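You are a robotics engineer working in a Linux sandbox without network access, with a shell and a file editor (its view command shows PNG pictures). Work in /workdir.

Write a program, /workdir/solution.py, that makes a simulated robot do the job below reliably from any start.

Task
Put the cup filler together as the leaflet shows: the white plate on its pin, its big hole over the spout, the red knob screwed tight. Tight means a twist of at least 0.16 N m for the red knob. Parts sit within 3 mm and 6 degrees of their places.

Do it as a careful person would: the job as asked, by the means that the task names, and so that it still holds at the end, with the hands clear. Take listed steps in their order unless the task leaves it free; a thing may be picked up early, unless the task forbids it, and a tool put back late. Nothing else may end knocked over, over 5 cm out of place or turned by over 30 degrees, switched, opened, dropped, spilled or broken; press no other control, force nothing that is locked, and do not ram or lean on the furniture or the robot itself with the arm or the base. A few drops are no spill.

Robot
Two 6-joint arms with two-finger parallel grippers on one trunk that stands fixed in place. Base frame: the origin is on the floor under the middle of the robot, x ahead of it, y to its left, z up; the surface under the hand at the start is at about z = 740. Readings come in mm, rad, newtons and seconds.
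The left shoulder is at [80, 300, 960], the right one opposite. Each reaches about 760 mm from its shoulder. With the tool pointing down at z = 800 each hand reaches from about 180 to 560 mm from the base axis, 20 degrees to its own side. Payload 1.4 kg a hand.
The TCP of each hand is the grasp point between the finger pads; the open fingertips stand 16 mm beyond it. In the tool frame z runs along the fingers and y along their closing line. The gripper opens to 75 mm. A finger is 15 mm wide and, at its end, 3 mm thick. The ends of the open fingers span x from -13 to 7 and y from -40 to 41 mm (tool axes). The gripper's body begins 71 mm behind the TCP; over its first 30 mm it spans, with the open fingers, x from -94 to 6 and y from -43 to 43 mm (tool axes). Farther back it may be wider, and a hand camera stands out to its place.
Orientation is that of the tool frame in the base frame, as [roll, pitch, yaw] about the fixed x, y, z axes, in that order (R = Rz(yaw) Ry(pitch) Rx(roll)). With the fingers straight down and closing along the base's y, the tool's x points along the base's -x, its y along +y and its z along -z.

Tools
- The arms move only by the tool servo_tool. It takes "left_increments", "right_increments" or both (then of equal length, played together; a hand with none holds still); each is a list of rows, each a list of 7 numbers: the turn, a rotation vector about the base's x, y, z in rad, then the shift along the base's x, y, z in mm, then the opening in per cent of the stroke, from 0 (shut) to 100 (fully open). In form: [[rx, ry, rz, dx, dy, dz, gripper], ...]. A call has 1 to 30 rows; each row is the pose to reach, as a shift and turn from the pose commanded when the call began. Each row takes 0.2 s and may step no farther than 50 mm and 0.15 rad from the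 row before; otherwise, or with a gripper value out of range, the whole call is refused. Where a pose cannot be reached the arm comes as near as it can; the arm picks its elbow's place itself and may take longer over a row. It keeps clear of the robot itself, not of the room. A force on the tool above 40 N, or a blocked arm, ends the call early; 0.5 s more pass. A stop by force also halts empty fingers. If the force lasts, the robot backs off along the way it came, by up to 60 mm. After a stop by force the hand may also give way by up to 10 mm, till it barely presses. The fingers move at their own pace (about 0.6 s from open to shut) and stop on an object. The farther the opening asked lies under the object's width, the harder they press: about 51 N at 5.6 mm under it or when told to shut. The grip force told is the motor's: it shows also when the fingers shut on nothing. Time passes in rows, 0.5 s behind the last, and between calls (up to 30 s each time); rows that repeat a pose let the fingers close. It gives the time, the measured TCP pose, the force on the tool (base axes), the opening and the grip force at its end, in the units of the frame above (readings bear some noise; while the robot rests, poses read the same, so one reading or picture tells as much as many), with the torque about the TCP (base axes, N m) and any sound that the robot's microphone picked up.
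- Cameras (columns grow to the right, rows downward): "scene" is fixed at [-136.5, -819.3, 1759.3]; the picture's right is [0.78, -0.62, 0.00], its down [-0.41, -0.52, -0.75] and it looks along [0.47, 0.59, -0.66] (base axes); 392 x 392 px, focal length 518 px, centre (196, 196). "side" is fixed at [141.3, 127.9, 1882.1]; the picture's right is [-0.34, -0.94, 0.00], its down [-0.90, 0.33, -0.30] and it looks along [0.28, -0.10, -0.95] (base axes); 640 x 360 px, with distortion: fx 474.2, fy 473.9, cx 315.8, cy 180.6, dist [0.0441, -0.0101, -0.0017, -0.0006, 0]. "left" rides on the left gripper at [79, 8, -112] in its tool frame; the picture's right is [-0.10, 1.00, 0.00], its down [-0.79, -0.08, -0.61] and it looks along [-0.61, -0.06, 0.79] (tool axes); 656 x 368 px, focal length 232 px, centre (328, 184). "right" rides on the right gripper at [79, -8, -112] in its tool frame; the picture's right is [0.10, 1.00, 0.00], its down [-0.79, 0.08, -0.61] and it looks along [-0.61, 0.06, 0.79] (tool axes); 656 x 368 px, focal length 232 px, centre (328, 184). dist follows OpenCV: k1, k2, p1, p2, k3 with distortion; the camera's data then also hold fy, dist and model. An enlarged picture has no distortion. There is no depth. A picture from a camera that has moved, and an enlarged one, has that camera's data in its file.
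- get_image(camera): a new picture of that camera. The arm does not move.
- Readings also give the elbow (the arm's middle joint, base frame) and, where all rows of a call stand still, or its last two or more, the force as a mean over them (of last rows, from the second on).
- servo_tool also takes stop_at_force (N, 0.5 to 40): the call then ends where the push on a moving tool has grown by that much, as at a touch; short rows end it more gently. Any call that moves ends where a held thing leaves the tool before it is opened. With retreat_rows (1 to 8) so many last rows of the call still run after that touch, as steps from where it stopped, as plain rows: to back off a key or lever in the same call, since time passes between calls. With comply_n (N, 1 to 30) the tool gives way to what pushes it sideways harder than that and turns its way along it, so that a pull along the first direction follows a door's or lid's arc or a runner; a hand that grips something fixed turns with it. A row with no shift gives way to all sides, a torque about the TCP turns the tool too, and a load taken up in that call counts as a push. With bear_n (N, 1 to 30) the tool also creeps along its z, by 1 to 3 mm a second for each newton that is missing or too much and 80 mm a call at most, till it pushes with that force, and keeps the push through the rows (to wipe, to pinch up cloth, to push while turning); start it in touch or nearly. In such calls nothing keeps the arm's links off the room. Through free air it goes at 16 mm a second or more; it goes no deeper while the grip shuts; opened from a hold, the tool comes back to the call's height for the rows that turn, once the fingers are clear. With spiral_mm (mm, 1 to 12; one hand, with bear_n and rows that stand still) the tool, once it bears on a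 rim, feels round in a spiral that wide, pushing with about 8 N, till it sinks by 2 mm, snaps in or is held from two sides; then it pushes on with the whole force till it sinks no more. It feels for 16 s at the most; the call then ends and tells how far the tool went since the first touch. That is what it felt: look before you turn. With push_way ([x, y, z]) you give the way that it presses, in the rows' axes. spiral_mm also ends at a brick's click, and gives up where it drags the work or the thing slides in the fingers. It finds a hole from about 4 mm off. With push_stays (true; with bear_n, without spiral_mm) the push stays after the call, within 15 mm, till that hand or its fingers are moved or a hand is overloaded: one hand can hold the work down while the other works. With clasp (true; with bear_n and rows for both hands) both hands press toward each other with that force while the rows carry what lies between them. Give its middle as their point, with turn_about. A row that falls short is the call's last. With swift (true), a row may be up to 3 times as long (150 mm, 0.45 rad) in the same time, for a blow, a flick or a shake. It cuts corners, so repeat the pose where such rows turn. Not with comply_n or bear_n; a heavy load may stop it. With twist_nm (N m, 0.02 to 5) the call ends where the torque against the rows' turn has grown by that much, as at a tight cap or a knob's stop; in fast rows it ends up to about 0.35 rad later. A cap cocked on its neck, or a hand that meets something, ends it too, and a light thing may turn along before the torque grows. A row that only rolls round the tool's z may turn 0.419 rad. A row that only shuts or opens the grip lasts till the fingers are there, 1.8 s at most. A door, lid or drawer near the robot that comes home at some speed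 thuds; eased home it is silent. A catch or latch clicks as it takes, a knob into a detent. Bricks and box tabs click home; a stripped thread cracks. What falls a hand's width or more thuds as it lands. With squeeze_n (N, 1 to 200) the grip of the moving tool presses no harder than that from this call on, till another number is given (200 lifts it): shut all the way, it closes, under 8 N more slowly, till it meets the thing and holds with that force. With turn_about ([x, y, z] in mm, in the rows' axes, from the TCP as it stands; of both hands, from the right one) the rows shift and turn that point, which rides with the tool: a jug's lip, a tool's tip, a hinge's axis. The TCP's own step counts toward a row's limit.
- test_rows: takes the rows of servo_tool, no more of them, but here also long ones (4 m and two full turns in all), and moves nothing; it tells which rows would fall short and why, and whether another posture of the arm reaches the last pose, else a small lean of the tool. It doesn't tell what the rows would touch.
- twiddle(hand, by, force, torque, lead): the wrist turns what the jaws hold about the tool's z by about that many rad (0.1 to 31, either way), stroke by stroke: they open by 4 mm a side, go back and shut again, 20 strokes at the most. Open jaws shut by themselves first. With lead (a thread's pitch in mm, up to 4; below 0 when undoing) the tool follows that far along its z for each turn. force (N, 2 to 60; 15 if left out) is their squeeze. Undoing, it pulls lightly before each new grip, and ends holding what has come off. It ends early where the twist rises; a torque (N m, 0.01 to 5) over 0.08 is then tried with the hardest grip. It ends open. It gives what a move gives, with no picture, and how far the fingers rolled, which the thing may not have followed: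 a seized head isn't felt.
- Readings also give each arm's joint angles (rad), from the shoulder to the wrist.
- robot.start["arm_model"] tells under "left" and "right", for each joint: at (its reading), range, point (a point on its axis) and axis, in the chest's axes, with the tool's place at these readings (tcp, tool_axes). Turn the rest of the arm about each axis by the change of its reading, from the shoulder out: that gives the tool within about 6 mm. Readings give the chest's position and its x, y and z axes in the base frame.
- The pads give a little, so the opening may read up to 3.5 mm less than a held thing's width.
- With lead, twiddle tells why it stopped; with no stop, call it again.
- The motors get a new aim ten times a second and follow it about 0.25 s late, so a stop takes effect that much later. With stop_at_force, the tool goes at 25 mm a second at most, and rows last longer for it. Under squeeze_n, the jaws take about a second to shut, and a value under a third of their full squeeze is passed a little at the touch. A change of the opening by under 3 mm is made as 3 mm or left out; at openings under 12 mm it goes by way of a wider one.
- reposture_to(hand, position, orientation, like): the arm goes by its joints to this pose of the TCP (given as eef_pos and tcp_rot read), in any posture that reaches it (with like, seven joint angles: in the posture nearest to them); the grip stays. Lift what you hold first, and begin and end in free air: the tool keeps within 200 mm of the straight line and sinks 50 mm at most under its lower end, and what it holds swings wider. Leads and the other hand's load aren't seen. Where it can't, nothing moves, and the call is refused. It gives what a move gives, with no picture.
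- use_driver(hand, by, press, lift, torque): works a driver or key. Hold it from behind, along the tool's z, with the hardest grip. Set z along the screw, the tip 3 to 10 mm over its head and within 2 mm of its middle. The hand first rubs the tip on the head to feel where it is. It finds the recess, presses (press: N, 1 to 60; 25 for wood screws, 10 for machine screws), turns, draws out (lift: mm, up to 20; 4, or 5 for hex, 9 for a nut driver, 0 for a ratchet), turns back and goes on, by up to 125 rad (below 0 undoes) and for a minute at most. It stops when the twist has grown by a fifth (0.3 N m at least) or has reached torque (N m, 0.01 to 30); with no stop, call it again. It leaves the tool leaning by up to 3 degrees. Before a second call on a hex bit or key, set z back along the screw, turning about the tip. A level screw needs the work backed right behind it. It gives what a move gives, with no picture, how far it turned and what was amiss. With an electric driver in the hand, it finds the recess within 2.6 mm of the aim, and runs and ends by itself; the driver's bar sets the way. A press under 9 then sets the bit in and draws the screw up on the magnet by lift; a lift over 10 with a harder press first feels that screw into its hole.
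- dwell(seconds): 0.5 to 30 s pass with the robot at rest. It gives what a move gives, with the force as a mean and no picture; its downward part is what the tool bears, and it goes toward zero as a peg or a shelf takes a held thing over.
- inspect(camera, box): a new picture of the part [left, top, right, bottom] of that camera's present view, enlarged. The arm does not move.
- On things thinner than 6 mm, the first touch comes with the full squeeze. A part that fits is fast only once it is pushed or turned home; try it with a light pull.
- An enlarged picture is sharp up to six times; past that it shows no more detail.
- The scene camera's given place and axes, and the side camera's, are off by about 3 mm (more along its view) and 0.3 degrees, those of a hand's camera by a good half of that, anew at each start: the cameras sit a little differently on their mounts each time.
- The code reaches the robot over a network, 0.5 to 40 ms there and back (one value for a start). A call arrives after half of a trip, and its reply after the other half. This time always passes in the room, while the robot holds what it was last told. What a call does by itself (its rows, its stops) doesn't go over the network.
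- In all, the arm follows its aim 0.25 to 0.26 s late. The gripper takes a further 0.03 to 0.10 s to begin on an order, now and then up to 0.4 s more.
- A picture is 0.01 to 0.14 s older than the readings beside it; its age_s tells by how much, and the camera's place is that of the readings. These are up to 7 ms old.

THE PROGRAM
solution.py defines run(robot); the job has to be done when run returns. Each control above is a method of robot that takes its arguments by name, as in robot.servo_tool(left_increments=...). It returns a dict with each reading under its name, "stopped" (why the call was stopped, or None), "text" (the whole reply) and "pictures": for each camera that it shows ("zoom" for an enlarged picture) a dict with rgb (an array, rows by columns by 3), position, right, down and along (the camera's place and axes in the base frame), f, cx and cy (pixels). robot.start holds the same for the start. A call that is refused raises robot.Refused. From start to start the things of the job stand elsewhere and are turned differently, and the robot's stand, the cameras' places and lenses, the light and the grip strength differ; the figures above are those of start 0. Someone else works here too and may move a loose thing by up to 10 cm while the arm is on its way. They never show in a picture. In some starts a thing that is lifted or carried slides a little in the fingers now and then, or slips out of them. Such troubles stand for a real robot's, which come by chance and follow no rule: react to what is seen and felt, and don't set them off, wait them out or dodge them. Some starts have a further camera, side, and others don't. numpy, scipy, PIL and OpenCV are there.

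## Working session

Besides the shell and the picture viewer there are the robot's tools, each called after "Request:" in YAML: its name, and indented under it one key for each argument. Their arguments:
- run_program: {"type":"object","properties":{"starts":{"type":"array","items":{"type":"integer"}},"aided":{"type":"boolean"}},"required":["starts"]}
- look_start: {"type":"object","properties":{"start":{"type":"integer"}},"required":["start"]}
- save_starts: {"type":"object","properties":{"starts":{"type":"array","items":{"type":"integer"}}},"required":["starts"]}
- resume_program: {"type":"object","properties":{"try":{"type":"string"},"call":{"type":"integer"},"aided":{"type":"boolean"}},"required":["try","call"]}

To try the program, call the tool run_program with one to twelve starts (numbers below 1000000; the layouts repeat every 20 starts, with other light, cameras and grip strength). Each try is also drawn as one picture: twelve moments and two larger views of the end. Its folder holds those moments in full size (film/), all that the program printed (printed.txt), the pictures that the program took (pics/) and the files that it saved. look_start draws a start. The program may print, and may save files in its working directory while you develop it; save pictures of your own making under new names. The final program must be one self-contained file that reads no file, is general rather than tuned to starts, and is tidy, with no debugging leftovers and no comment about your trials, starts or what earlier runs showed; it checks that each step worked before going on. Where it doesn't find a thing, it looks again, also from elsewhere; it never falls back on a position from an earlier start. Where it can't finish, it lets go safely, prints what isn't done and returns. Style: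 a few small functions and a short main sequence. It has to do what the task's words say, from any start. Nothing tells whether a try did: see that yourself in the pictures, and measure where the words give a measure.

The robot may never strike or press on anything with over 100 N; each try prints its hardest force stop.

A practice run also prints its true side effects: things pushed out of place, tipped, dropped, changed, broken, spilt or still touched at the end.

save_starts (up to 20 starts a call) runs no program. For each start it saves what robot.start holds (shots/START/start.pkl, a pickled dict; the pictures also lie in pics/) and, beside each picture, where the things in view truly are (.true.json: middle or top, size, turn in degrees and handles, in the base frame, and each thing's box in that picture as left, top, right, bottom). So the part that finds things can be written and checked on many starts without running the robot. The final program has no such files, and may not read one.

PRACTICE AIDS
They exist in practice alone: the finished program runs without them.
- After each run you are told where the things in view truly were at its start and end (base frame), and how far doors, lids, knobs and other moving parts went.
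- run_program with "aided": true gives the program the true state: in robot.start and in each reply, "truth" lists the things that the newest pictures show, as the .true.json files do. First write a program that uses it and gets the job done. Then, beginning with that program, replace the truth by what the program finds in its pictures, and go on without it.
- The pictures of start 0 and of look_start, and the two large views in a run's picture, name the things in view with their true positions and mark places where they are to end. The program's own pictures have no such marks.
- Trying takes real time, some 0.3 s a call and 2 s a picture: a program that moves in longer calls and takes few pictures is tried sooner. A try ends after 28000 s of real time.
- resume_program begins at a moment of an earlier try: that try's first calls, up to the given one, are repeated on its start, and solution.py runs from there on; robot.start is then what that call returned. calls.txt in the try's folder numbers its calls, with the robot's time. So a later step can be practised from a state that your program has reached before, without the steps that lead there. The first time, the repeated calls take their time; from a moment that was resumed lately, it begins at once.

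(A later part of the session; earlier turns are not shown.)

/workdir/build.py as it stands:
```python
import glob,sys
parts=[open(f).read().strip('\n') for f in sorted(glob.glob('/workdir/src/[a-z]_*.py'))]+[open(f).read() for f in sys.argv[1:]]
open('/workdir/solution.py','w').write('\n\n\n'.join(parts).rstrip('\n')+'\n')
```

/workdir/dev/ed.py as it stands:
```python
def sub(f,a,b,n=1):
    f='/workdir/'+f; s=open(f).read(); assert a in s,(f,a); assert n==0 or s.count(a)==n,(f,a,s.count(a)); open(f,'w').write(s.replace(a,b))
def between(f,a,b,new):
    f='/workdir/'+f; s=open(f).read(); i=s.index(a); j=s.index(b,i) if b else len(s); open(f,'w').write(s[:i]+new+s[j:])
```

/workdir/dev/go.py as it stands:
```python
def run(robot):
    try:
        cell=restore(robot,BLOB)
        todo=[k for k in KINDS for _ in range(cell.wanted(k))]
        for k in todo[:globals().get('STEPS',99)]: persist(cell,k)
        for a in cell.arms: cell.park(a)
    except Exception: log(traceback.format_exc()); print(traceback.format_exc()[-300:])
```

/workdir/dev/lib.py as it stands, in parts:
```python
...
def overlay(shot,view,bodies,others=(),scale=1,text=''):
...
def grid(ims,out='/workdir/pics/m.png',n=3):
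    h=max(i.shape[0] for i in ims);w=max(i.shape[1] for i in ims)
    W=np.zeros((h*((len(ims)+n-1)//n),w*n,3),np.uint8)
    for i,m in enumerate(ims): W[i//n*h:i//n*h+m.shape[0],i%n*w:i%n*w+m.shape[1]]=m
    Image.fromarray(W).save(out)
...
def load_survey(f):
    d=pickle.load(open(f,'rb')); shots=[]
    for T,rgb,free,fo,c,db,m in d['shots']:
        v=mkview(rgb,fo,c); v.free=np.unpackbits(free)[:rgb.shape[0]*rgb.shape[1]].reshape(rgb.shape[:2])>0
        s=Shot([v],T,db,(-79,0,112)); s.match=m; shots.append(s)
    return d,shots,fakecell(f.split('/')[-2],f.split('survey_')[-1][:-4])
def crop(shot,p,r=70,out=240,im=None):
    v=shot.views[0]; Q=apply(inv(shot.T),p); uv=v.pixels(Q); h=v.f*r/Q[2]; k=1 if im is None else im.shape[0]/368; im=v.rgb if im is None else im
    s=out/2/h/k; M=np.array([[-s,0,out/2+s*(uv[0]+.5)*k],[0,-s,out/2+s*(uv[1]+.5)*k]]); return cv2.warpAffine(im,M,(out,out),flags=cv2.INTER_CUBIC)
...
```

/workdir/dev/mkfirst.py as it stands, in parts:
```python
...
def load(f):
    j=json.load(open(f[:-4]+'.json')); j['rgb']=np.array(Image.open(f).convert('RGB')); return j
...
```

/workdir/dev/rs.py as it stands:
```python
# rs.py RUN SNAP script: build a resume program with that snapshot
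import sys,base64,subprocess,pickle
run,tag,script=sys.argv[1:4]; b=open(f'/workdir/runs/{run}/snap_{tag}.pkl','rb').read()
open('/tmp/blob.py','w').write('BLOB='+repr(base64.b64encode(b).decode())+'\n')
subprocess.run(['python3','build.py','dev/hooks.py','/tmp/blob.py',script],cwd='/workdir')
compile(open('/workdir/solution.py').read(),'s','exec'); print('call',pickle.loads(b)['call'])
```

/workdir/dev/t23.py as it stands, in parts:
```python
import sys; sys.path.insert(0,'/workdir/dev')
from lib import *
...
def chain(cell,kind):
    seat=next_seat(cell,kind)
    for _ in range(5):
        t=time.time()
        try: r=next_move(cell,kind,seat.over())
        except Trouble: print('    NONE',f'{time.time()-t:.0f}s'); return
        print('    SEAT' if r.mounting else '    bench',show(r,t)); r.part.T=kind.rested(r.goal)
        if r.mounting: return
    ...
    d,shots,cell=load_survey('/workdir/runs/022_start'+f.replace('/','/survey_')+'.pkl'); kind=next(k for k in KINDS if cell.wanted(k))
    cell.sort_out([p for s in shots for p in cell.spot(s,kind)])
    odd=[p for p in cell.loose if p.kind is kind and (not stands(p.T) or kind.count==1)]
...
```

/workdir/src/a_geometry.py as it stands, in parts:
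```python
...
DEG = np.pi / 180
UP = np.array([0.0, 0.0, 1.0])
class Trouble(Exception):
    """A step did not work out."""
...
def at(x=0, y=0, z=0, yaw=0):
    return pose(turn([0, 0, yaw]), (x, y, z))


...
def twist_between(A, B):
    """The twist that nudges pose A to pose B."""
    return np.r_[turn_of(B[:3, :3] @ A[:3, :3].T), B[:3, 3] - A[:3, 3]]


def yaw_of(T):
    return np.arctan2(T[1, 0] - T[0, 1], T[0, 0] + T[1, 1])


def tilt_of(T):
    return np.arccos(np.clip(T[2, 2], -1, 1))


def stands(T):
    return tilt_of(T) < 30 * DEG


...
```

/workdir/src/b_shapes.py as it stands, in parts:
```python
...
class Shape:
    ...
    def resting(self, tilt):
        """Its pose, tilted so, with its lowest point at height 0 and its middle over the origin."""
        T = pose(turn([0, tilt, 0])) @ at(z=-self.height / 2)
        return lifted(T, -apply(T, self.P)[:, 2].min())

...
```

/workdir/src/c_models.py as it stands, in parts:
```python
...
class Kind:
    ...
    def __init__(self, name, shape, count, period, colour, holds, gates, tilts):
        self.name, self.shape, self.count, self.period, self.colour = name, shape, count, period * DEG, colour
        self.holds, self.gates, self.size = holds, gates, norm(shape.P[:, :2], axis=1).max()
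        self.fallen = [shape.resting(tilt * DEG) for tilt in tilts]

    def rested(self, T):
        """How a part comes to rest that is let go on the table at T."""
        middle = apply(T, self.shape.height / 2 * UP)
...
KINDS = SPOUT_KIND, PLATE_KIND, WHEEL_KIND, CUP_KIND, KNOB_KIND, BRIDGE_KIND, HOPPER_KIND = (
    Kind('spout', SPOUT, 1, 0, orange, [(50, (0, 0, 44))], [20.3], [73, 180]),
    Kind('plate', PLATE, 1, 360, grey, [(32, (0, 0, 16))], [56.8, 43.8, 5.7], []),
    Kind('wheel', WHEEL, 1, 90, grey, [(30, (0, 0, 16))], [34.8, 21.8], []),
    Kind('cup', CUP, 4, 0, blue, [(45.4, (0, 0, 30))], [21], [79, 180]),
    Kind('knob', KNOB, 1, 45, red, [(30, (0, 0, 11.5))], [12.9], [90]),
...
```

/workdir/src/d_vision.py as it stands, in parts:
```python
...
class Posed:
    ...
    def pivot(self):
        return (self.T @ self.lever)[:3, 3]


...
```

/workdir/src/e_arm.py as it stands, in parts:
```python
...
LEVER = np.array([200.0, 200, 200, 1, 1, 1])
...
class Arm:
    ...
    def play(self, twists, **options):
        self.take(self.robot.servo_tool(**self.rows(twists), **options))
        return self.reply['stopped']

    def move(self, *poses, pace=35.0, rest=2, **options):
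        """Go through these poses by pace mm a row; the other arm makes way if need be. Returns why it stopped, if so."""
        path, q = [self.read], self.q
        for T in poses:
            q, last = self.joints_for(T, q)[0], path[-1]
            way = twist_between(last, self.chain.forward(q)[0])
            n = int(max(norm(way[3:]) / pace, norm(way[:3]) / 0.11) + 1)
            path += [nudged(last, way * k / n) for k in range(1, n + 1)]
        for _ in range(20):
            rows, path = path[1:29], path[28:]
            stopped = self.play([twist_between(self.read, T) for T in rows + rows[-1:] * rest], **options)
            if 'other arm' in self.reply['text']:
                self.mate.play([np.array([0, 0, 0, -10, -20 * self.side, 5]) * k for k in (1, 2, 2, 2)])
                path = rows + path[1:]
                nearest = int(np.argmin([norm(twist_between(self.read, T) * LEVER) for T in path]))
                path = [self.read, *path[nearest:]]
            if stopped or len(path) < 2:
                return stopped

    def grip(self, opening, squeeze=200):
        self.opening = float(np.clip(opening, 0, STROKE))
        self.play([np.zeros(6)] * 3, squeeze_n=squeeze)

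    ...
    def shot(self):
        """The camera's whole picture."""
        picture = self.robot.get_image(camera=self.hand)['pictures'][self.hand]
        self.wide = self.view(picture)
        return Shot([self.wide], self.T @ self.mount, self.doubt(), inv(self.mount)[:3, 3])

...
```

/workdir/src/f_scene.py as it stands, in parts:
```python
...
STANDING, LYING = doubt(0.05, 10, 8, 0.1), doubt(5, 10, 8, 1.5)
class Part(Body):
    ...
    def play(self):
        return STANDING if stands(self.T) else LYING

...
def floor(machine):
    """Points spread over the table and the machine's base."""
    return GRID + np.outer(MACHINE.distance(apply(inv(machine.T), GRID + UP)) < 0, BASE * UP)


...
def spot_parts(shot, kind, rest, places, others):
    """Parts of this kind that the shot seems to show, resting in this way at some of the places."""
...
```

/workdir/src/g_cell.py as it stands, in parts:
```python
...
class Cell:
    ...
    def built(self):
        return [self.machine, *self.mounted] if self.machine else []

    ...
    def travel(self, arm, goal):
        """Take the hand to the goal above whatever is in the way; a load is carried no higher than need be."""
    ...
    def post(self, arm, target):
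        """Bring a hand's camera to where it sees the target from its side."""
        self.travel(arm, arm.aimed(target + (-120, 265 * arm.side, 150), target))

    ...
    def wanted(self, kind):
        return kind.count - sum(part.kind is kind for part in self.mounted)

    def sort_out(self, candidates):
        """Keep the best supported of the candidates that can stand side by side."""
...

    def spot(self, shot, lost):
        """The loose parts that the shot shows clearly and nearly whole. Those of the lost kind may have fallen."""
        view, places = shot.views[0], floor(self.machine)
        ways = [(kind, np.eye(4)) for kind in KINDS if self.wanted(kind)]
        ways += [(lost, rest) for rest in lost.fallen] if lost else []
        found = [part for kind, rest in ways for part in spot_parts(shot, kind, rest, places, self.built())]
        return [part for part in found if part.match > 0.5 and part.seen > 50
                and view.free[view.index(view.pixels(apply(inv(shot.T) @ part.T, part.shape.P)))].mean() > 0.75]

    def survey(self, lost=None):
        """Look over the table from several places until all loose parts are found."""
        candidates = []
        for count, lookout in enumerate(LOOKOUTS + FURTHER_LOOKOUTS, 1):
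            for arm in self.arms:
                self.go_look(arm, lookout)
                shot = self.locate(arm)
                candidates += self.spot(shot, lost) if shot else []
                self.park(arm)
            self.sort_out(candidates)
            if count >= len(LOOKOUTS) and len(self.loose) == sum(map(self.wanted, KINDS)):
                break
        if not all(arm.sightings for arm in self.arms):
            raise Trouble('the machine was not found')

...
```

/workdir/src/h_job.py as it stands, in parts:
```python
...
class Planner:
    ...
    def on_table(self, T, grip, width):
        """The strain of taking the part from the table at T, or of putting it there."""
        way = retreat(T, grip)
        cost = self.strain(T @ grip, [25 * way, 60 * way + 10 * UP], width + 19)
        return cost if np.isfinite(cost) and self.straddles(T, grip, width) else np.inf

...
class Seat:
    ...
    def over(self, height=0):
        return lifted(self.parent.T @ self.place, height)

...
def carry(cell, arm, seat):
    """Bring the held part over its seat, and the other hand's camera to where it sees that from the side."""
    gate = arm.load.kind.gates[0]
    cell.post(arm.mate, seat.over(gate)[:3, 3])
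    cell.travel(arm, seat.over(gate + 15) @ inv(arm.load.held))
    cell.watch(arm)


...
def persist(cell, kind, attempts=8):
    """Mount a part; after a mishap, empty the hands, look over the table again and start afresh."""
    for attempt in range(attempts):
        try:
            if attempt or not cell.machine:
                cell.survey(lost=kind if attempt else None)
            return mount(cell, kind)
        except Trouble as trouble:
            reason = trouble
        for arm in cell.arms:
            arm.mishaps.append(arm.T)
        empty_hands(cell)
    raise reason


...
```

Request:
run_program:
  starts: [115,112,120,122,124,126,128,129]

```text
start 115: the program ran to its end; ended at 1058 s after 830 calls; force stops 0; side effects: none; picture: runs/025_start115/film.png
truly, at the start (base frame, mm): orange spout middle [339.0, 157.0, 768.0], turned -88.0 degrees; white slide plate middle [587.0, 235.0, 751.0], turned -66.0 degrees; cup wheel middle [607.0, -173.0, 751.0], turned -79.0 degrees; blue dosing cup middle [432.0, -140.0, 758.0], turned -61.0 degrees; blue dosing cup middle [324.0, -109.0, 758.0], turned -118.0 degrees; blue dosing cup middle [385.0, -235.0, 758.0], turned -69.0 degrees; blue dosing cup middle [469.0, -228.0, 758.0], turned -106.0 degrees; black bridge middle [513.0, 440.0, 752.0], turned -2.0 degrees; steel hopper middle [649.0, -332.0, 786.0], turned -92.0 degrees; red knob middle [377.0, 241.0, 750.0], turned -103.0 degrees; blue clamp frame middle [555.0, -540.0, 758.0], turned -90.0 degrees; thumb nut middle [455.0, -580.0, 746.0], turned -90.0 degrees; frame rest middle [555.0, -540.0, 748.0], turned -90.0 degrees
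truly, at the end (base frame, mm): orange spout middle [482.0, 40.0, 814.0], turned -88.0 degrees; white slide plate middle [530.0, 40.0, 856.0], turned -90.0 degrees; cup wheel middle [530.0, 40.0, 878.0], turned -90.0 degrees; blue dosing cup middle [531.0, 88.0, 870.0], turned -62.0 degrees; blue dosing cup middle [579.0, 39.0, 870.0], turned -105.0 degrees; blue dosing cup middle [530.0, -8.0, 870.0], turned -70.0 degrees; blue dosing cup middle [482.0, 41.0, 870.0], turned -102.0 degrees; black bridge middle [578.0, 40.0, 891.0], turned -90.0 degrees; steel hopper middle [579.0, 40.0, 936.0], turned -94.0 degrees; red knob middle [530.0, 40.0, 899.0], turned -120.0 degrees; thumb nut middle [455.0, -580.0, 746.0], turned -90.0 degrees; blue clamp frame middle [555.0, -540.0, 758.0], turned -90.0 degrees; frame rest middle [555.0, -540.0, 748.0], turned -90.0 degrees
750 the hopper is not in the fingers

start 112: the program ran to its end; ended at 1146 s after 787 calls; force stops 0; side effects: none; picture: runs/025_start112/film.png
truly, at the start (base frame, mm): orange spout middle [385.0, 218.0, 768.0], turned -76.0 degrees; white slide plate middle [588.0, 247.0, 751.0], turned -92.0 degrees; cup wheel middle [582.0, -199.0, 751.0], turned -97.0 degrees; blue dosing cup middle [313.0, -60.0, 758.0], turned -78.0 degrees; blue dosing cup middle [426.0, -145.0, 758.0], turned -97.0 degrees; blue dosing cup middle [388.0, -286.0, 758.0], turned -97.0 degrees; blue dosing cup middle [515.0, -351.0, 758.0], turned -82.0 degrees; black bridge middle [484.0, 464.0, 752.0], turned -2.0 degrees; steel hopper middle [689.0, -378.0, 786.0], turned -90.0 degrees; red knob middle [469.0, 192.0, 750.0], turned -106.0 degrees; blue clamp frame middle [555.0,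 -540.0, 758.0], turned -90.0 degrees; thumb nut middle [455.0, -580.0, 746.0], turned -90.0 degrees; frame rest middle [555.0, -540.0, 748.0], turned -90.0 degrees
truly, at the end (base frame, mm): orange spout middle [482.0, 39.0, 814.0], turned -79.0 degrees; white slide plate middle [530.0, 41.0, 856.0], turned -90.0 degrees; cup wheel middle [530.0, 40.0, 878.0], turned -90.0 degrees; blue dosing cup middle [578.0, 40.0, 870.0], turned -59.0 degrees; blue dosing cup middle [482.0, 40.0, 870.0], turned -94.0 degrees; blue dosing cup middle [530.0, 88.0, 870.0], turned -95.0 degrees; blue dosing cup middle [531.0, -8.0, 870.0], turned -81.0 degrees; black bridge middle [578.0, 39.0, 891.0], turned -90.0 degrees; steel hopper middle [577.0, 40.0, 936.0], turned -94.0 degrees; red knob middle [530.0, 40.0, 899.0], turned -30.0 degrees; thumb nut middle [455.0, -580.0, 746.0], turned -90.0 degrees; blue clamp frame middle [555.0, -540.0, 758.0], turned -90.0 degrees; frame rest middle [555.0, -540.0, 748.0], turned -90.0 degrees
30 the spout is no longer where it was
116 the plate is not in the fingers
228 the wheel is not in the fingers

start 120: the program ran to its end; ended at 1296 s after 1041 calls; force stops 0; side effects: none; picture: runs/025_start120/film.png
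truly, at the start (base frame, mm): orange spout middle [453.0, 249.0, 768.0], turned -100.0 degrees; white slide plate middle [600.0, 279.0, 751.0], turned -81.0 degrees; cup wheel middle [559.0, -193.0, 751.0], turned -91.0 degrees; blue dosing cup middle [426.0, -93.0, 758.0], turned -121.0 degrees; blue dosing cup middle [433.0, -192.0, 758.0], turned -78.0 degrees; blue dosing cup middle [413.0, -316.0, 758.0], turned -74.0 degrees; blue dosing cup middle [503.0, -333.0, 758.0], turned -113.0 degrees; black bridge middle [549.0, 451.0, 752.0], turned 18.0 degrees; steel hopper middle [614.0, -349.0, 786.0], turned -81.0 degrees; red knob middle [353.0, 178.0, 750.0], turned -96.0 degrees; blue clamp frame middle [555.0, -540.0, 758.0], turned -90.0 degrees; thumb nut middle [455.0, -580.0, 746.0], turned -90.0 degrees; frame rest middle [555.0, -540.0, 748.0], turned -90.0 degrees
truly, at the end (base frame, mm): orange spout middle [482.0, 41.0, 814.0], turned -150.0 degrees; white slide plate middle [531.0, 40.0, 856.0], turned -90.0 degrees; cup wheel middle [530.0, 40.0, 878.0], turned -90.0 degrees; blue dosing cup middle [578.0, 39.0, 870.0], turned -121.0 degrees; blue dosing cup middle [482.0, 41.0, 870.0], turned -76.0 degrees; blue dosing cup middle [530.0, -8.0, 870.0], turned -73.0 degrees; blue dosing cup middle [530.0, 88.0, 870.0], turned -114.0 degrees; black bridge middle [578.0, 40.0, 891.0], turned -90.0 degrees; steel hopper middle [579.0, 40.0, 936.0], turned -74.0 degrees; red knob middle [530.0, 40.0, 899.0], turned -82.0 degrees; thumb nut middle [455.0, -580.0, 746.0], turned -90.0 degrees; blue clamp frame middle [555.0, -540.0, 758.0], turned -90.0 degrees; frame rest middle [555.0, -540.0, 748.0], turned -90.0 degrees
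40 the spout is not in the fingers
309 the plate is not in the fingers

start 122: the program ran to its end; ended at 1159 s after 829 calls; force stops 0; side effects: none; picture: runs/025_start122/film.png
truly, at the start (base frame, mm): orange spout middle [396.0, 156.0, 768.0], turned -57.0 degrees; white slide plate middle [589.0, 257.0, 751.0], turned -95.0 degrees; cup wheel middle [589.0, -157.0, 751.0], turned -103.0 degrees; blue dosing cup middle [330.0, -86.0, 758.0], turned -109.0 degrees; blue dosing cup middle [411.0, -220.0, 758.0], turned -99.0 degrees; blue dosing cup middle [330.0, -289.0, 758.0], turned -91.0 degrees; blue dosing cup middle [422.0, -309.0, 758.0], turned -113.0 degrees; black bridge middle [525.0, 465.0, 752.0], turned -14.0 degrees; steel hopper middle [635.0, -348.0, 786.0], turned -58.0 degrees; red knob middle [408.0, 246.0, 750.0], turned -59.0 degrees; blue clamp frame middle [555.0, -540.0, 758.0], turned -90.0 degrees; thumb nut middle [455.0, -580.0, 746.0], turned -90.0 degrees; frame rest middle [555.0, -540.0, 748.0], turned -90.0 degrees; cup filler leaflet middle [806.0, 101.0, 873.0], turned -90.0 degrees
truly, at the end (base frame, mm): orange spout middle [483.0, 40.0, 814.0], turned -57.0 degrees; white slide plate middle [530.0, 40.0, 856.0], turned -90.0 degrees; cup wheel middle [530.0, 40.0, 878.0], turned -91.0 degrees; blue dosing cup middle [578.0, 39.0, 870.0], turned -109.0 degrees; blue dosing cup middle [529.0, -7.0, 870.0], turned -99.0 degrees; blue dosing cup middle [531.0, 88.0, 870.0], turned -94.0 degrees; blue dosing cup middle [482.0, 41.0, 870.0], turned -111.0 degrees; black bridge middle [578.0, 40.0, 891.0], turned -90.0 degrees; steel hopper middle [578.0, 40.0, 936.0], turned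 -38.0 degrees; red knob middle [530.0, 40.0, 899.0], turned 15.0 degrees; thumb nut middle [455.0, -580.0, 746.0], turned -90.0 degrees; blue clamp frame middle [555.0, -540.0, 758.0], turned -90.0 degrees; frame rest middle [555.0, -540.0, 748.0], turned -90.0 degrees
458 the knob is not in the fingers
667 the bridge is not in the fingers
751 the hopper is no longer where it was

start 124: the program ran to its end; ended at 1258 s after 911 calls; force stops 0; side effects: none; picture: runs/025_start124/film.png
truly, at the start (base frame, mm): orange spout middle [383.0, 107.0, 768.0], turned -84.0 degrees; white slide plate middle [571.0, 284.0, 751.0], turned -86.0 degrees; cup wheel middle [603.0, -168.0, 751.0], turned -99.0 degrees; blue dosing cup middle [441.0, -105.0, 758.0], turned -80.0 degrees; blue dosing cup middle [339.0, -134.0, 758.0], turned -80.0 degrees; blue dosing cup middle [347.0, -212.0, 758.0], turned -75.0 degrees; blue dosing cup middle [500.0, -372.0, 758.0], turned -63.0 degrees; black bridge middle [511.0, 462.0, 752.0], turned 3.0 degrees; steel hopper middle [674.0, -350.0, 786.0], turned -53.0 degrees; red knob middle [367.0, 267.0, 750.0], turned -104.0 degrees; blue clamp frame middle [555.0, -540.0, 758.0], turned -90.0 degrees; thumb nut middle [455.0, -580.0, 746.0], turned -90.0 degrees; frame rest middle [555.0, -540.0, 748.0], turned -90.0 degrees; cup filler leaflet middle [790.0, 154.0, 873.0], turned -95.0 degrees
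truly, at the end (base frame, mm): orange spout middle [482.0, 39.0, 814.0], turned -82.0 degrees; white slide plate middle [530.0, 40.0, 856.0], turned -90.0 degrees; cup wheel middle [530.0, 40.0, 878.0], turned -91.0 degrees; blue dosing cup middle [577.0, 39.0, 870.0], turned -67.0 degrees; blue dosing cup middle [482.0, 41.0, 870.0], turned -82.0 degrees; blue dosing cup middle [529.0, -7.0, 870.0], turned -78.0 degrees; blue dosing cup middle [530.0, 88.0, 870.0], turned -62.0 degrees; black bridge middle [578.0, 41.0, 891.0], turned -90.0 degrees; steel hopper middle [578.0, 41.0, 936.0], turned -55.0 degrees; red knob middle [530.0, 40.0, 899.0], turned -112.0 degrees; thumb nut middle [455.0, -580.0, 746.0], turned -90.0 degrees; blue clamp frame middle [555.0, -540.0, 758.0], turned -90.0 degrees; frame rest middle [555.0, -540.0, 748.0], turned -90.0 degrees
192 the wheel is not in the fingers
318 the cup is not in the fingers
366 the left arm was stopped on its way

start 126: the program ran to its end; ended at 1050 s after 809 calls; force stops 0; side effects: none; picture: runs/025_start126/film.png
truly, at the start (base frame, mm): orange spout middle [433.0, 243.0, 768.0], turned -87.0 degrees; white slide plate middle [577.0, 268.0, 751.0], turned -98.0 degrees; cup wheel middle [575.0, -191.0, 751.0], turned -102.0 degrees; blue dosing cup middle [430.0, -95.0, 758.0], turned -115.0 degrees; blue dosing cup middle [347.0, -183.0, 758.0], turned -113.0 degrees; blue dosing cup middle [379.0, -292.0, 758.0], turned -56.0 degrees; blue dosing cup middle [454.0, -344.0, 758.0], turned -87.0 degrees; black bridge middle [628.0, 449.0, 752.0], turned 9.0 degrees; steel hopper middle [652.0, -357.0, 786.0], turned -84.0 degrees; red knob middle [437.0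, 311.0, 750.0], turned -119.0 degrees; blue clamp frame middle [555.0, -540.0, 758.0], turned -90.0 degrees; thumb nut middle [455.0, -580.0, 746.0], turned -90.0 degrees; frame rest middle [555.0, -540.0, 748.0], turned -90.0 degrees
truly, at the end (base frame, mm): orange spout middle [482.0, 39.0, 814.0], turned -85.0 degrees; white slide plate middle [530.0, 40.0, 856.0], turned -90.0 degrees; cup wheel middle [530.0, 40.0, 878.0], turned -89.0 degrees; blue dosing cup middle [578.0, 40.0, 870.0], turned -114.0 degrees; blue dosing cup middle [529.0, 88.0, 870.0], turned -114.0 degrees; blue dosing cup middle [531.0, -9.0, 870.0], turned -59.0 degrees; blue dosing cup middle [483.0, 39.0, 870.0], turned -84.0 degrees; black bridge middle [578.0, 41.0, 891.0], turned -90.0 degrees; steel hopper middle [578.0, 40.0, 936.0], turned -89.0 degrees; red knob middle [530.0, 40.0, 899.0], turned -120.0 degrees; thumb nut middle [455.0, -580.0, 746.0], turned -90.0 degrees; blue clamp frame middle [555.0, -540.0, 758.0], turned -90.0 degrees; frame rest middle [555.0, -540.0, 748.0], turned -90.0 degrees
709 the hopper is not in the fingers

start 128: the program ran to its end; ended at 1181 s after 505 calls; force stops 0; side effects: none; picture: runs/025_start128/film.png
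truly, at the start (base frame, mm): orange spout middle [375.0, 242.0, 768.0], turned -106.0 degrees; white slide plate middle [683.0, 285.0, 751.0], turned -91.0 degrees; cup wheel middle [561.0, -200.0, 751.0], turned -95.0 degrees; blue dosing cup middle [334.0, -77.0, 758.0], turned -123.0 degrees; blue dosing cup middle [343.0, -167.0, 758.0], turned -111.0 degrees; blue dosing cup middle [414.0, -309.0, 758.0], turned -76.0 degrees; blue dosing cup middle [556.0, -347.0, 758.0], turned -85.0 degrees; black bridge middle [562.0, 427.0, 752.0], turned 5.0 degrees; steel hopper middle [662.0, -378.0, 786.0], turned -88.0 degrees; red knob middle [570.0, 257.0, 750.0], turned -81.0 degrees; blue clamp frame middle [555.0, -540.0, 758.0], turned -90.0 degrees; thumb nut middle [455.0, -580.0, 746.0], turned -90.0 degrees; frame rest middle [555.0, -540.0, 748.0], turned -90.0 degrees
truly, at the end (base frame, mm): orange spout middle [482.0, 40.0, 814.0], turned -115.0 degrees; white slide plate middle [661.0, 246.0, 761.0], turned -92.0 degrees; cup wheel middle [561.0, -200.0, 751.0], turned -95.0 degrees; blue dosing cup middle [334.0, -77.0, 758.0], turned -123.0 degrees; blue dosing cup middle [343.0, -167.0, 758.0], turned -111.0 degrees; blue dosing cup middle [414.0, -309.0, 758.0], turned -76.0 degrees; blue dosing cup middle [556.0, -347.0, 758.0], turned -85.0 degrees; black bridge middle [562.0, 427.0, 752.0], turned 5.0 degrees; steel hopper middle [662.0, -378.0, 786.0], turned -88.0 degrees; red knob middle [570.0, 257.0, 750.0], turned -81.0 degrees; thumb nut middle [455.0, -580.0, 746.0], turned -90.0 degrees; blue clamp frame middle [555.0, -540.0, 758.0], turned -90.0 degrees; frame rest middle [555.0, -540.0, 748.0], turned -90.0 degrees
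40 the spout is not in the fingers
144 the plate is not in the fingers
197 no plate is found within reach
248 no plate is found within reach
299 no plate is found within reach
350 no plate is found within reach
401 no plate is found within reach
452 no plate is found within reach
503 no plate is found within reach
Stopped: no plate is found within reach. Not mounted: plate, wheel, cup, cup, cup, cup, knob, bridge, hopper.

start 129: the program ran to its end; ended at 1111 s after 799 calls; force stops 0; side effects: none; picture: runs/025_start129/film.png
truly, at the start (base frame, mm): orange spout middle [391.0, 157.0, 768.0], turned -92.0 degrees; white slide plate middle [578.0, 290.0, 751.0], turned -90.0 degrees; cup wheel middle [580.0, -189.0, 751.0], turned -84.0 degrees; blue dosing cup middle [450.0, -138.0, 758.0], turned -107.0 degrees; blue dosing cup middle [379.0, -196.0, 758.0], turned -80.0 degrees; blue dosing cup middle [348.0, -292.0, 758.0], turned -83.0 degrees; blue dosing cup middle [449.0, -315.0, 758.0], turned -61.0 degrees; black bridge middle [463.0, 428.0, 752.0], turned 0.0 degrees; steel hopper middle [655.0, -351.0, 786.0], turned -105.0 degrees; red knob middle [446.0, 290.0, 750.0], turned -120.0 degrees; blue clamp frame middle [555.0, -540.0, 758.0], turned -90.0 degrees; thumb nut middle [455.0, -580.0, 746.0], turned -90.0 degrees; frame rest middle [555.0, -540.0, 748.0], turned -90.0 degrees; cup filler leaflet middle [794.0, 130.0, 873.0], turned -86.0 degrees
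truly, at the end (base frame, mm): orange spout middle [482.0, 40.0, 814.0], turned -95.0 degrees; white slide plate middle [530.0, 40.0, 856.0], turned -90.0 degrees; cup wheel middle [530.0, 40.0, 878.0], turned -90.0 degrees; blue dosing cup middle [579.0, 40.0, 870.0], turned -108.0 degrees; blue dosing cup middle [530.0, -8.0, 870.0], turned -77.0 degrees; blue dosing cup middle [530.0, 88.0, 870.0], turned -83.0 degrees; blue dosing cup middle [482.0, 41.0, 870.0], turned -65.0 degrees; black bridge middle [578.0, 40.0, 891.0], turned -90.0 degrees; steel hopper middle [579.0, 40.0, 936.0], turned -97.0 degrees; red knob middle [530.0, 40.0, 899.0], turned -120.0 degrees; thumb nut middle [455.0, -580.0, 746.0], turned -90.0 degrees; blue clamp frame middle [555.0, -540.0, 758.0], turned -90.0 degrees; frame rest middle [555.0, -540.0, 748.0], turned -90.0 degrees
86 the plate is not in the fingers
195 the wheel is not in the fingers
```

```bash
cd /workdir && python3 dev/st.py 025; for s in 115 120 124 126 128; do echo == $s; grep -h "DROP\|^plan\|TROUBLE\|TILT" runs/025_start$s/log.txt | grep -A4 "DROP" | cut -c1-210 | sed "s/^survey.*\(('[a-z]*', [^)]*TILT[0-9]*')\).*/survey \1/" | head -12; done; grep -B3 "TROUBLE cup 366" runs/025_start124/log.txt | cut -c1-450
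```

```text
start112 sp0 !30 where it was!|sp5|pl0 !116 in the fingers!|?0|pl8|wh0 !228 in the fingers!|?0|wh8|cu5|cu7|cu4|cu6|kn9|br5|ho8
start115 sp11|pl13|wh6|cu8|cu15|cu6|cu6|kn9|br9|ho0 !750 in the fingers!|?0|ho6~1°9
start120 sp0 !40 in the fingers!|?0|sp8|pl0 !309 in the fingers!|?0|pl11|wh13|cu5 [mate] [mate] [mate] [mate] [mate] [mate] [mate] [mate] [mate] [mate] [mate] [mate] [mate] [mate] [mate] [mate] [mate] [mate] [mate] [mate]|cu7|cu7|cu7|kn11|br9|ho8~6°13 m0.38
start122 sp4|pl11|wh10|cu10|cu4|cu8|cu7|kn0 !458 in the fingers!|?0|kn9|br0 !667 in the fingers!|?0|br6|ho0 !751 where it was!|?0|ho6~2°10
start124 sp7|pl15|wh0 !192 in the fingers!|?0|wh12|cu0 [mate] !318 in the fingers!|?0|cu0 [mate] [mate] [mate] [mate] [stop #365] [mate] [stop #366] [mate] !366 on its way!|?0|cu8 m0.48 c0.50 [mate] [mate] [mate] [mate]|cu8|cu6|cu6|kn13|br5|ho6
start126 sp5|pl13|wh14|cu8 [mate]|cu5|cu8|cu6|kn10|br7|ho0 !709 in the fingers!|?0|ho10~2°10
start128 sp0 !40 in the fingers!|?0|sp8|pl0 !144 in the fingers!|?0|?0 !197 found within reach!|?0|?0 !248 found within reach!|?0|?0 !299 found within reach!|?0|?0 !350 found within reach!|?0|?0 !401 found within reach!|?0|?0 !452 found within reach!|?0|?0 !503 found within reach!
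start129 sp5|pl0 !86 in the fingers!|?0|pl9|wh0 !195 in the fingers!|?0|wh10|cu5|cu8|cu8|cu7|kn9|br7|ho7
== 115
DROP hopper 750 [ 620.9 -212.4  763.3]
TROUBLE hopper 750 the hopper is not in the fingers
plan hopper seat [ 629.5 -270.3  740. ] tilt 0 cost 41 right w 6.5 take h72 l50 place h52 l50 [578.6  18.1 890.9] tilt 0 12.8s 1 tests
== 120
DROP spout 40 [478.7  96.8 843.8]
TROUBLE spout 40 the spout is not in the fingers
survey ('spout', 453.0, 118.0, 0.85, 'TILT88')
plan spout BENCH [452.8 117.9 762.5] tilt 88 cost 17 right w 50 take h-18 l13 place h-0 l-2 [ 507.3 -440.   754.7] tilt 73 44.2s 93 tests
plan spout BENCH [ 507.3 -440.   754.7] tilt 73 cost 9 right w 50 take h-0 l48 place h-0 l-25 [ 320. -280.  740.] tilt 0 19.7s 30 tests
--
DROP plate 309 [586.5 237.5 934.5]
TROUBLE plate 309 the plate is not in the fingers
plan plate seat [589.6 264.9 740. ] tilt 0 cost 11 left w 32 take h-18 l25 place h-27 l25 [535.9  36.9 845. ] tilt 0 3.9s 1 tests
plan wheel seat [ 575.6 -194.8  740. ] tilt 0 cost 16 right w 30 take h31 l35 place h33 l35 [535.9  36.9 867. ] tilt 0 4.1s 1 tests
plan cup seat [438.1 -99.6 740. ] tilt 0 cost 61 left w 45.4 take h-4 l40 place h-5 l40 [583.9  39.  852. ] tilt 0 17.7s 1 tests
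== 124
DROP wheel 192 [ 588.5 -176.3  909.2]
TROUBLE wheel 192 the wheel is not in the fingers
plan wheel seat [ 580.1 -179.7  740. ] tilt 0 cost 27 right w 30 take h11 l40 place h20 l40 [523.1  31.8 867. ] tilt 0 3.7s 1 tests
plan cup seat [ 429.1 -108.4  740. ] tilt 0 cost 61 left w 45.4 take h-25 l40 place h-25 l40 [571.1  29.7 852. ] tilt 0 18.3s 1 tests
DROP cup 316 [408.8 -71.7 772.7]
TROUBLE cup 318 the cup is not in the fingers
plan cup seat [ 420.8 -107.5  740. ] tilt 0 cost 70 left w 45.4 take h-11 l45 place h5 l45 [571.1  29.7 852. ] tilt 0 17.4s 1 tests
TROUBLE cup 366 the left arm was stopped on its way
plan cup seat [ 429.5 -109.5  740. ] tilt 0 cost 70 left w 45.4 take h-11 l45 place h5 l45 [571.1  29.7 852. ] tilt 0 17.2s 1 tests
== 126
DROP hopper 709 [ 618.6 -161.4  831.9]
TROUBLE hopper 709 the hopper is not in the fingers
plan hopper seat [ 615.  -180.6  739.9] tilt 0 cost 45 right w 6.5 take h-0 l55 place h0 l55 [579.7  33.7 890.9] tilt 0 12.9s 1 tests
== 128
DROP spout 40 [453.9 123.2 794.6]
TROUBLE spout 40 the spout is not in the fingers
plan spout seat [429.4 174.3 740. ] tilt 0 cost 0 left w 50 take h8 l25 place h-1 l25 [495.2  39.7 785.7] tilt 0 3.5s 1 tests
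plan plate seat [702.1 281.4 740. ] tilt 0 cost 23 left w 32 take h5 l40 place h6 l40 [543.2  38.6 845. ] tilt 0 4.4s 1 tests
DROP plate 144 [671.8 236.  866.7]
TROUBLE plate 144 the plate is not in the fingers
TROUBLE plate 197 no plate is found within reach
TROUBLE plate 248 no plate is found within reach
TROUBLE plate 299 no plate is found within reach
    #364 r n4 by w[0. 0. 0.] d[-20 -40  10] at [ 527. -106. 1016.] lag [28.  39.7 -5.4] F[6.8, 1.8, 3.5] M[0.01, 0.25, -0.09] gap 39.2 el 1.13   ['right hand out of reach, approached as far as the arm can: row 1 (row 1: the arm would meet the other arm; short by 25.0 mm and 0.0 rad)']
    #365 l n12 by w[-1.3 -1.5  9.5] d[81.2 74.8  0.8] at [502. -20. 944.] lag [-61.7 -50.2  17.9] F[-3.3, 3.3, -2.3] M[0.06, 0.03, -0.07] gap 44.3 el 1.01  stopped in row 7 (left hand): the arm was blocked (forearm on the other arm); the commanded pose is now the measured one ['the left forearm leant on something, up to 33 N']
    #366 r n4 by w[0. 0. 0.] d[-20 -40  10] at [ 550. -106. 1030.] lag [43.7 40.4  3.2] F[0.1, -0.6, 0.4] M[0.03, 0.0, -0.02] gap 40.0 el 1.12  stopped in row 1 (left hand): the arm was blocked (arm near the other arm); the commanded pose is now the measured one 
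TROUBLE cup 366 the left arm was stopped on its way
```

View /workdir/runs/025_start128/film.png

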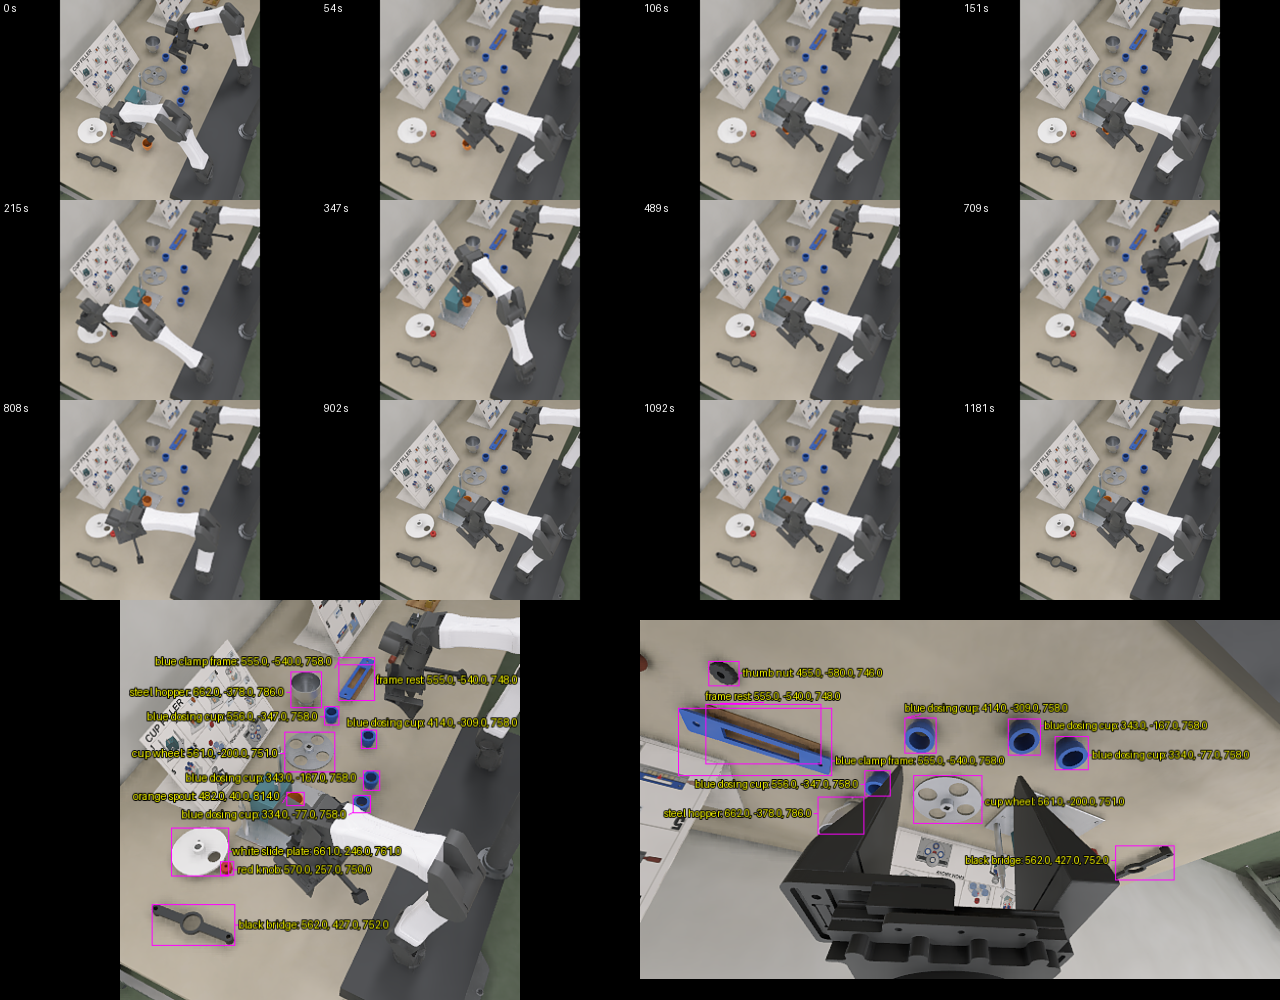

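```bash
cd /workdir && for f in runs/0{18,20,21,23,25}_*/log.txt; do awk -v f=$f '/^plan/{p=$2" "$3" "$4" "$5" "$6" "$7" "$8" "$9" "$10; w=0; n=0} /watch/{w++} /other arm/{if(n++<2){s=$0; sub(/ lag.*/,"",s); sub(/ +/,"",s); print substr(f,6,12), "["p"]", "w"w, s}}' $f; done | sed 's/  */ /g' | cut -c1-190 | grep -v 023_start115
```

```text
018_start13/ [cup [ 325.2 -280.6] cost 122 right lean 45] w0 #283 r n20 by w[ 24.1 -26.4 44.7] d[143.9 234.9 25. ] at [ 388. -156. 992.]
018_start13/ [cup [ 325.2 -280.6] cost 122 right lean 45] w0 #285 r n11 by w[ 10. -11.6 18.9] d[60.6 98.6 9.6] at [ 403. -134. 994.]
018_start14/ [cup [ 364.8 -201. ] cost 78 right lean] w0 #243 l n20 by w[ 0.3 -0.2 0.1] d[164.9 114.1 123.8] at [473. -34. 932.]
018_start14/ [cup [ 364.8 -201. ] cost 78 right lean] w0 #244 r n4 by w[0. 0. 0.] d[-20 -40 10] at [ 519. -99. 1002.]
020_start19/ [cup [ 433.1 -310.5] cost 77 right lean 50] w0 #272 r n21 by w[ 23.6 -26.4 45.1] d[217.7 190.6 18.8] at [ 448. -153. 994.]
020_start19/ [cup [ 433.1 -310.5] cost 77 right lean 50] w0 #274 r n9 by w[ 7.3 -8.3 13.3] d[67.2 56.8 5.9] at [ 466. -137. 998.]
020_start20/ [cup [ 427. -324.6] cost 69 right lean 45] w0 #221 l n20 by w[ 0.6 -0.9 0.1] d[155.9 138.3 127.7] at [441. -93. 841.]
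020_start20/ [cup [ 427. -324.6] cost 69 right lean 45] w0 #223 l n18 by w[ 0.8 -0.7 -0.2] d[146.3 130.4 84.2] at [450. -83. 884.]
020_start23/ [cup [ 448.8 -119.3] cost 61 left lean 40] w0 #220 l n22 by w[-0.5 -0.8 0. ] d[199.2 149.8 121.3] at [427. -73. 905.]
020_start23/ [cup [ 448.8 -119.3] cost 43 left lean 30] w0 #260 r n20 by w[ 22.1 -27. 45.2] d[148.4 230.7 26.9] at [ 395. -141. 993.]
020_start23/ [cup [ 448.8 -119.3] cost 43 left lean 30] w0 #262 r n10 by w[ 7.7 -9.7 16.3] d[52.6 81.5 8.6] at [ 409. -120. 995.]
020_start44/ [cup [ 333.9 -211.5] cost 83 right lean 50] w0 #229 r n20 by w[ 26.6 -25. 43.4] d[196.1 185.5 17.4] at [ 407. -192. 992.]
021_start100 [cup [ 431. -330.5] cost 69 right lean 45] w0 #266 r n20 by w[ 16.2 -27.9 47.1] d[212.9 183.4 36. ] at [ 410. -193. 992.]
021_start100 [cup [ 431. -330.5] cost 69 right lean 45] w0 #269 l n19 by w[ 0.6 -0.8 -0.2] d[175.1 92.8 115.4] at [458. -33. 932.]
021_start104 [cup [ 330.5 -213.5] cost 82 right lean 50] w0 #234 r n20 by w[ 27.1 -25.4 43.6] d[196.1 185.4 13.6] at [ 409. -192. 994.]
021_start106 [cup [ 350.8 -189.4] cost 78 right lean 50] w0 #268 l n20 by w[-0. -0.4 -0.1] d[149.6 138. 122.4] at [460. -53. 923.]
021_start106 [cup [ 350.8 -189.4] cost 78 right lean 50] w0 #269 r n4 by w[0. 0. 0.] d[-20 -40 10] at [ 520. -106. 1007.]
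023_start113 [cup seat [ 438.3 -105.5 740. ] tilt 0] w0 #234 r n20 by w[ 23.2 -26.8 45.4] d[201. 188.5 23.3] at [ 404. -197. 991.]
023_start113 [cup seat [ 354.9 -109.4 740. ] tilt 0] w0 #275 r n20 by w[ 23.4 -26.5 44.9] d[150.2 234.2 23.8] at [ 356. -204. 988.]
023_start113 [cup seat [ 354.9 -109.4 740. ] tilt 0] w0 #277 r n14 by w[ 15.1 -16.8 28.5] d[ 96.6 148.6 14.8] at [ 403. -136. 995.]
025_start120 [cup seat [438.1 -99.6 740. ] tilt 0 cost] w0 #517 r n20 by w[ 16.8 -28.2 47.3] d[214.7 187.9 40.7] at [ 378. -220. 991.]
025_start120 [cup seat [438.1 -99.6 740. ] tilt 0 cost] w0 #520 l n20 by w[ 0.4 -1. -0.5] d[179.9 98.9 115.9] at [450. -39. 932.]
025_start124 [cup seat [ 429.1 -108.4 740. ] tilt 0] w0 #315 r n20 by w[ 26.9 -26.4 43.7] d[195. 184.3 14. ] at [ 415. -185. 993.]
025_start124 [cup seat [ 420.8 -107.5 740. ] tilt 0] w0 #361 l n20 by w[-0.2 -0.3 15.9] d[138.2 142.8 123.8] at [461. -52. 920.]
025_start124 [cup seat [ 420.8 -107.5 740. ] tilt 0] w0 #362 r n4 by w[0. 0. 0.] d[-20 -40 10] at [ 520. -105. 1011.]
025_start124 [cup seat [ 429.5 -109.5 740. ] tilt 0] w0 #411 l n20 by w[-0.1 -0.1 15.9] d[135.6 144.9 123. ] at [463. -50. 920.]
025_start124 [cup seat [ 429.5 -109.5 740. ] tilt 0] w0 #412 r n4 by w[0. 0. 0.] d[-20 -40 10] at [ 519. -108. 1009.]
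025_start126 [cup seat [ 428.8 -101.5 740. ] tilt 0] w0 #262 r n20 by w[ 24.4 -25.9 44.9] d[210.2 186.1 16.6] at [ 395. -205. 992.]
```

```bash
cd /workdir && cat > /tmp/e.py <<'E'
import sys; sys.path.insert(0,'/workdir/dev')
from ed import *
sub('src/h_job.py','''    cell.post(arm.mate, seat.over(gate)[:3, 3])
    cell.travel(arm, seat.over(gate + 15) @ inv(arm.load.held))
''','''    cell.travel(arm, seat.over(gate + 15) @ inv(arm.load.held))
    cell.post(arm.mate, seat.over(gate)[:3, 3])
''')
sub('src/h_job.py','''10 * UP], width + 19)
''','''10 * UP], width + 19) + max(-self.arm.side * T[1, 3], 0)
''')
sub('src/e_arm.py','''        for _ in range(20):
''','''        while True:
''') if 0 else None
between('src/e_arm.py','        for _ in range(20):','    def grip(','''        for _ in range(12):
            rows, path = path[1:29], path[28:]
            stopped = self.play([twist_between(self.read, T) for T in rows + rows[-1:] * rest], **options)
            if 'other arm' in self.reply['text'] and not stopped:
                self.mate.play([np.array([0, 0, 0, -10, -20 * self.side, 5]) * k for k in (1, 2, 2, 2)])
                if 'other arm' in self.mate.reply['text']:
                    break
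                path = rows + path[1:]
                nearest = int(np.argmin([norm(twist_between(self.read, T) * LEVER) for T in path]))
                path = [self.read, *path[nearest:]]
            if stopped or len(path) < 2:
                return stopped
        raise Trouble("the arms are in each other's way")

''')
sub('src/c_models.py','''for tilt in tilts]
''','''for tilt in tilts]
        self.propped = [at(yaw=way * DEG) @ shape.resting(tilt * DEG) @ at(yaw=-way * DEG)
                        for tilt in (7, 15) for way in ((0,) if tilts else range(0, 360, 60))]
''')
sub('src/f_scene.py','return STANDING if stands(self.T) else LYING','return STANDING if tilt_of(self.T) < 1.5 * DEG else LYING')
between('src/g_cell.py','    def spot(self','        return [part for part in found','''    def spot(self, shot, odd_rests):
        """The loose parts that the shot shows clearly and nearly whole: upright, or in one of the odd rests."""
        view, places = shot.views[0], floor(self.machine)
        rests = [(kind, np.eye(4)) for kind in KINDS if self.wanted(kind)] + odd_rests
        found = [part for kind, rest in rests for part in spot_parts(shot, kind, rest, places, self.built())]
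''')
sub('src/g_cell.py','def survey(self, lost=None):','def survey(self, odd_rests):')
sub('src/g_cell.py','self.spot(shot, lost)','self.spot(shot, odd_rests)')
sub('src/h_job.py','cell.survey(lost=kind if attempt else None)','cell.survey([(kind, rest) for rest in kind.fallen * (attempt > 0) + kind.propped * (attempt > 1)])')
sub('dev/t23.py','cell.spot(s,kind)','cell.spot(s,[(kind,r) for r in kind.fallen])')
E
python3 /tmp/e.py; cat > dev/t26.py <<'E'
import sys; sys.path.insert(0,'/workdir/dev')
from t23 import *
f=sys.argv[1]
d,shots,cell=load_survey(f); kind=next(k for k in KINDS if cell.wanted(k))
C=[];ims=[]
for s in shots[:int(sys.argv[2])]:
    t=time.time(); c=cell.spot(s,[(kind,r) for r in kind.fallen+kind.propped]); C+=c
    c=sorted([p for p in c if p.kind is kind],key=evidence,reverse=True)
    print(f'{time.time()-t:.0f}s',[(p.pivot.round(),round(tilt_of(p.T)/DEG),round(yaw_of(p.T)/DEG),round(float(p.match),2),p.seen) for p in c[:2]])
    if c: ims.append(crop(s,c[0].pivot,120,300,overlay(s,s.views[0],[c[0]],cell.built(),2)))
cell.sort_out(C); print([(p.kind.name,p.pivot.round(),round(tilt_of(p.T)/DEG)) for p in cell.loose]); grid(ims,n=4); chain(cell,kind)
E
ls runs/025_start128/survey*; export OMP_NUM_THREADS=1 OPENBLAS_NUM_THREADS=1; python3 dev/t26.py /workdir/runs/025_start128/survey_s194.pkl 8
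```

```text
runs/025_start128/survey_s194.pkl
runs/025_start128/survey_s245.pkl
runs/025_start128/survey_s296.pkl
runs/025_start128/survey_s347.pkl
runs/025_start128/survey_s398.pkl
runs/025_start128/survey_s449.pkl
runs/025_start128/survey_s500.pkl
runs/025_start128/survey_s66.pkl
11s [(array([679., 242., 760.]), 8, -3, 0.77, 274), (array([679., 242., 760.]), 8, -3, 0.77, 273)]
11s [(array([ 557., -207.,  758.]), 2, -98, 0.67, 276), (array([ 557., -207.,  758.]), 2, 86, 0.67, 268)]
20s [(array([680., 241., 760.]), 7, -4, 0.8, 261), (array([680., 241., 760.]), 7, -4, 0.8, 261)]
22s [(array([675., 239., 761.]), 8, -4, 0.83, 190), (array([676., 239., 760.]), 8, -4, 0.83, 190)]
10s [(array([680., 240., 760.]), 8, -3, 0.81, 263), (array([680., 240., 760.]), 8, -3, 0.81, 263)]
15s [(array([ 565., -206.,  757.]), 1, 86, 0.72, 261), (array([ 565., -206.,  757.]), 1, 86, 0.72, 261)]
10s [(array([680., 240., 760.]), 8, -3, 0.72, 214), (array([680., 240., 760.]), 8, -3, 0.7, 216)]
8s [(array([ 567., -205.,  758.]), 1, -96, 0.7, 275), (array([ 566., -205.,  758.]), 1, 84, 0.71, 262)]
[('wheel', array([ 567., -203.,  751.]), 0), ('bridge', array([586., 425., 752.]), 0), ('plate', array([680., 240., 760.]), 8), ('hopper', array([ 670., -384.,  786.]), 0), ('cup', array([343., -74., 758.]), 0), ('cup', array([ 351., -163.,  759.]), 0), ('cup', array([ 563., -351.,  759.]), 0), ('cup', array([ 426., -311.,  759.]), 0), ('knob', array([590., 254., 750.]), 0)]
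    SEAT cost 25 left w32 take h-11 l33 place h-9 l40 [543.  39.] tilt 0 5s
```

```bash
cd /workdir && sed -i 's/for a in cell.arms: cell.park(a)/cell.park(*cell.arms)/' dev/go.py && (echo "STEPS=1"; cat dev/go.py) > /tmp/go1.py && python3 dev/rs.py 025_start128 s194 /tmp/go1.py
```

```text
call 194
```

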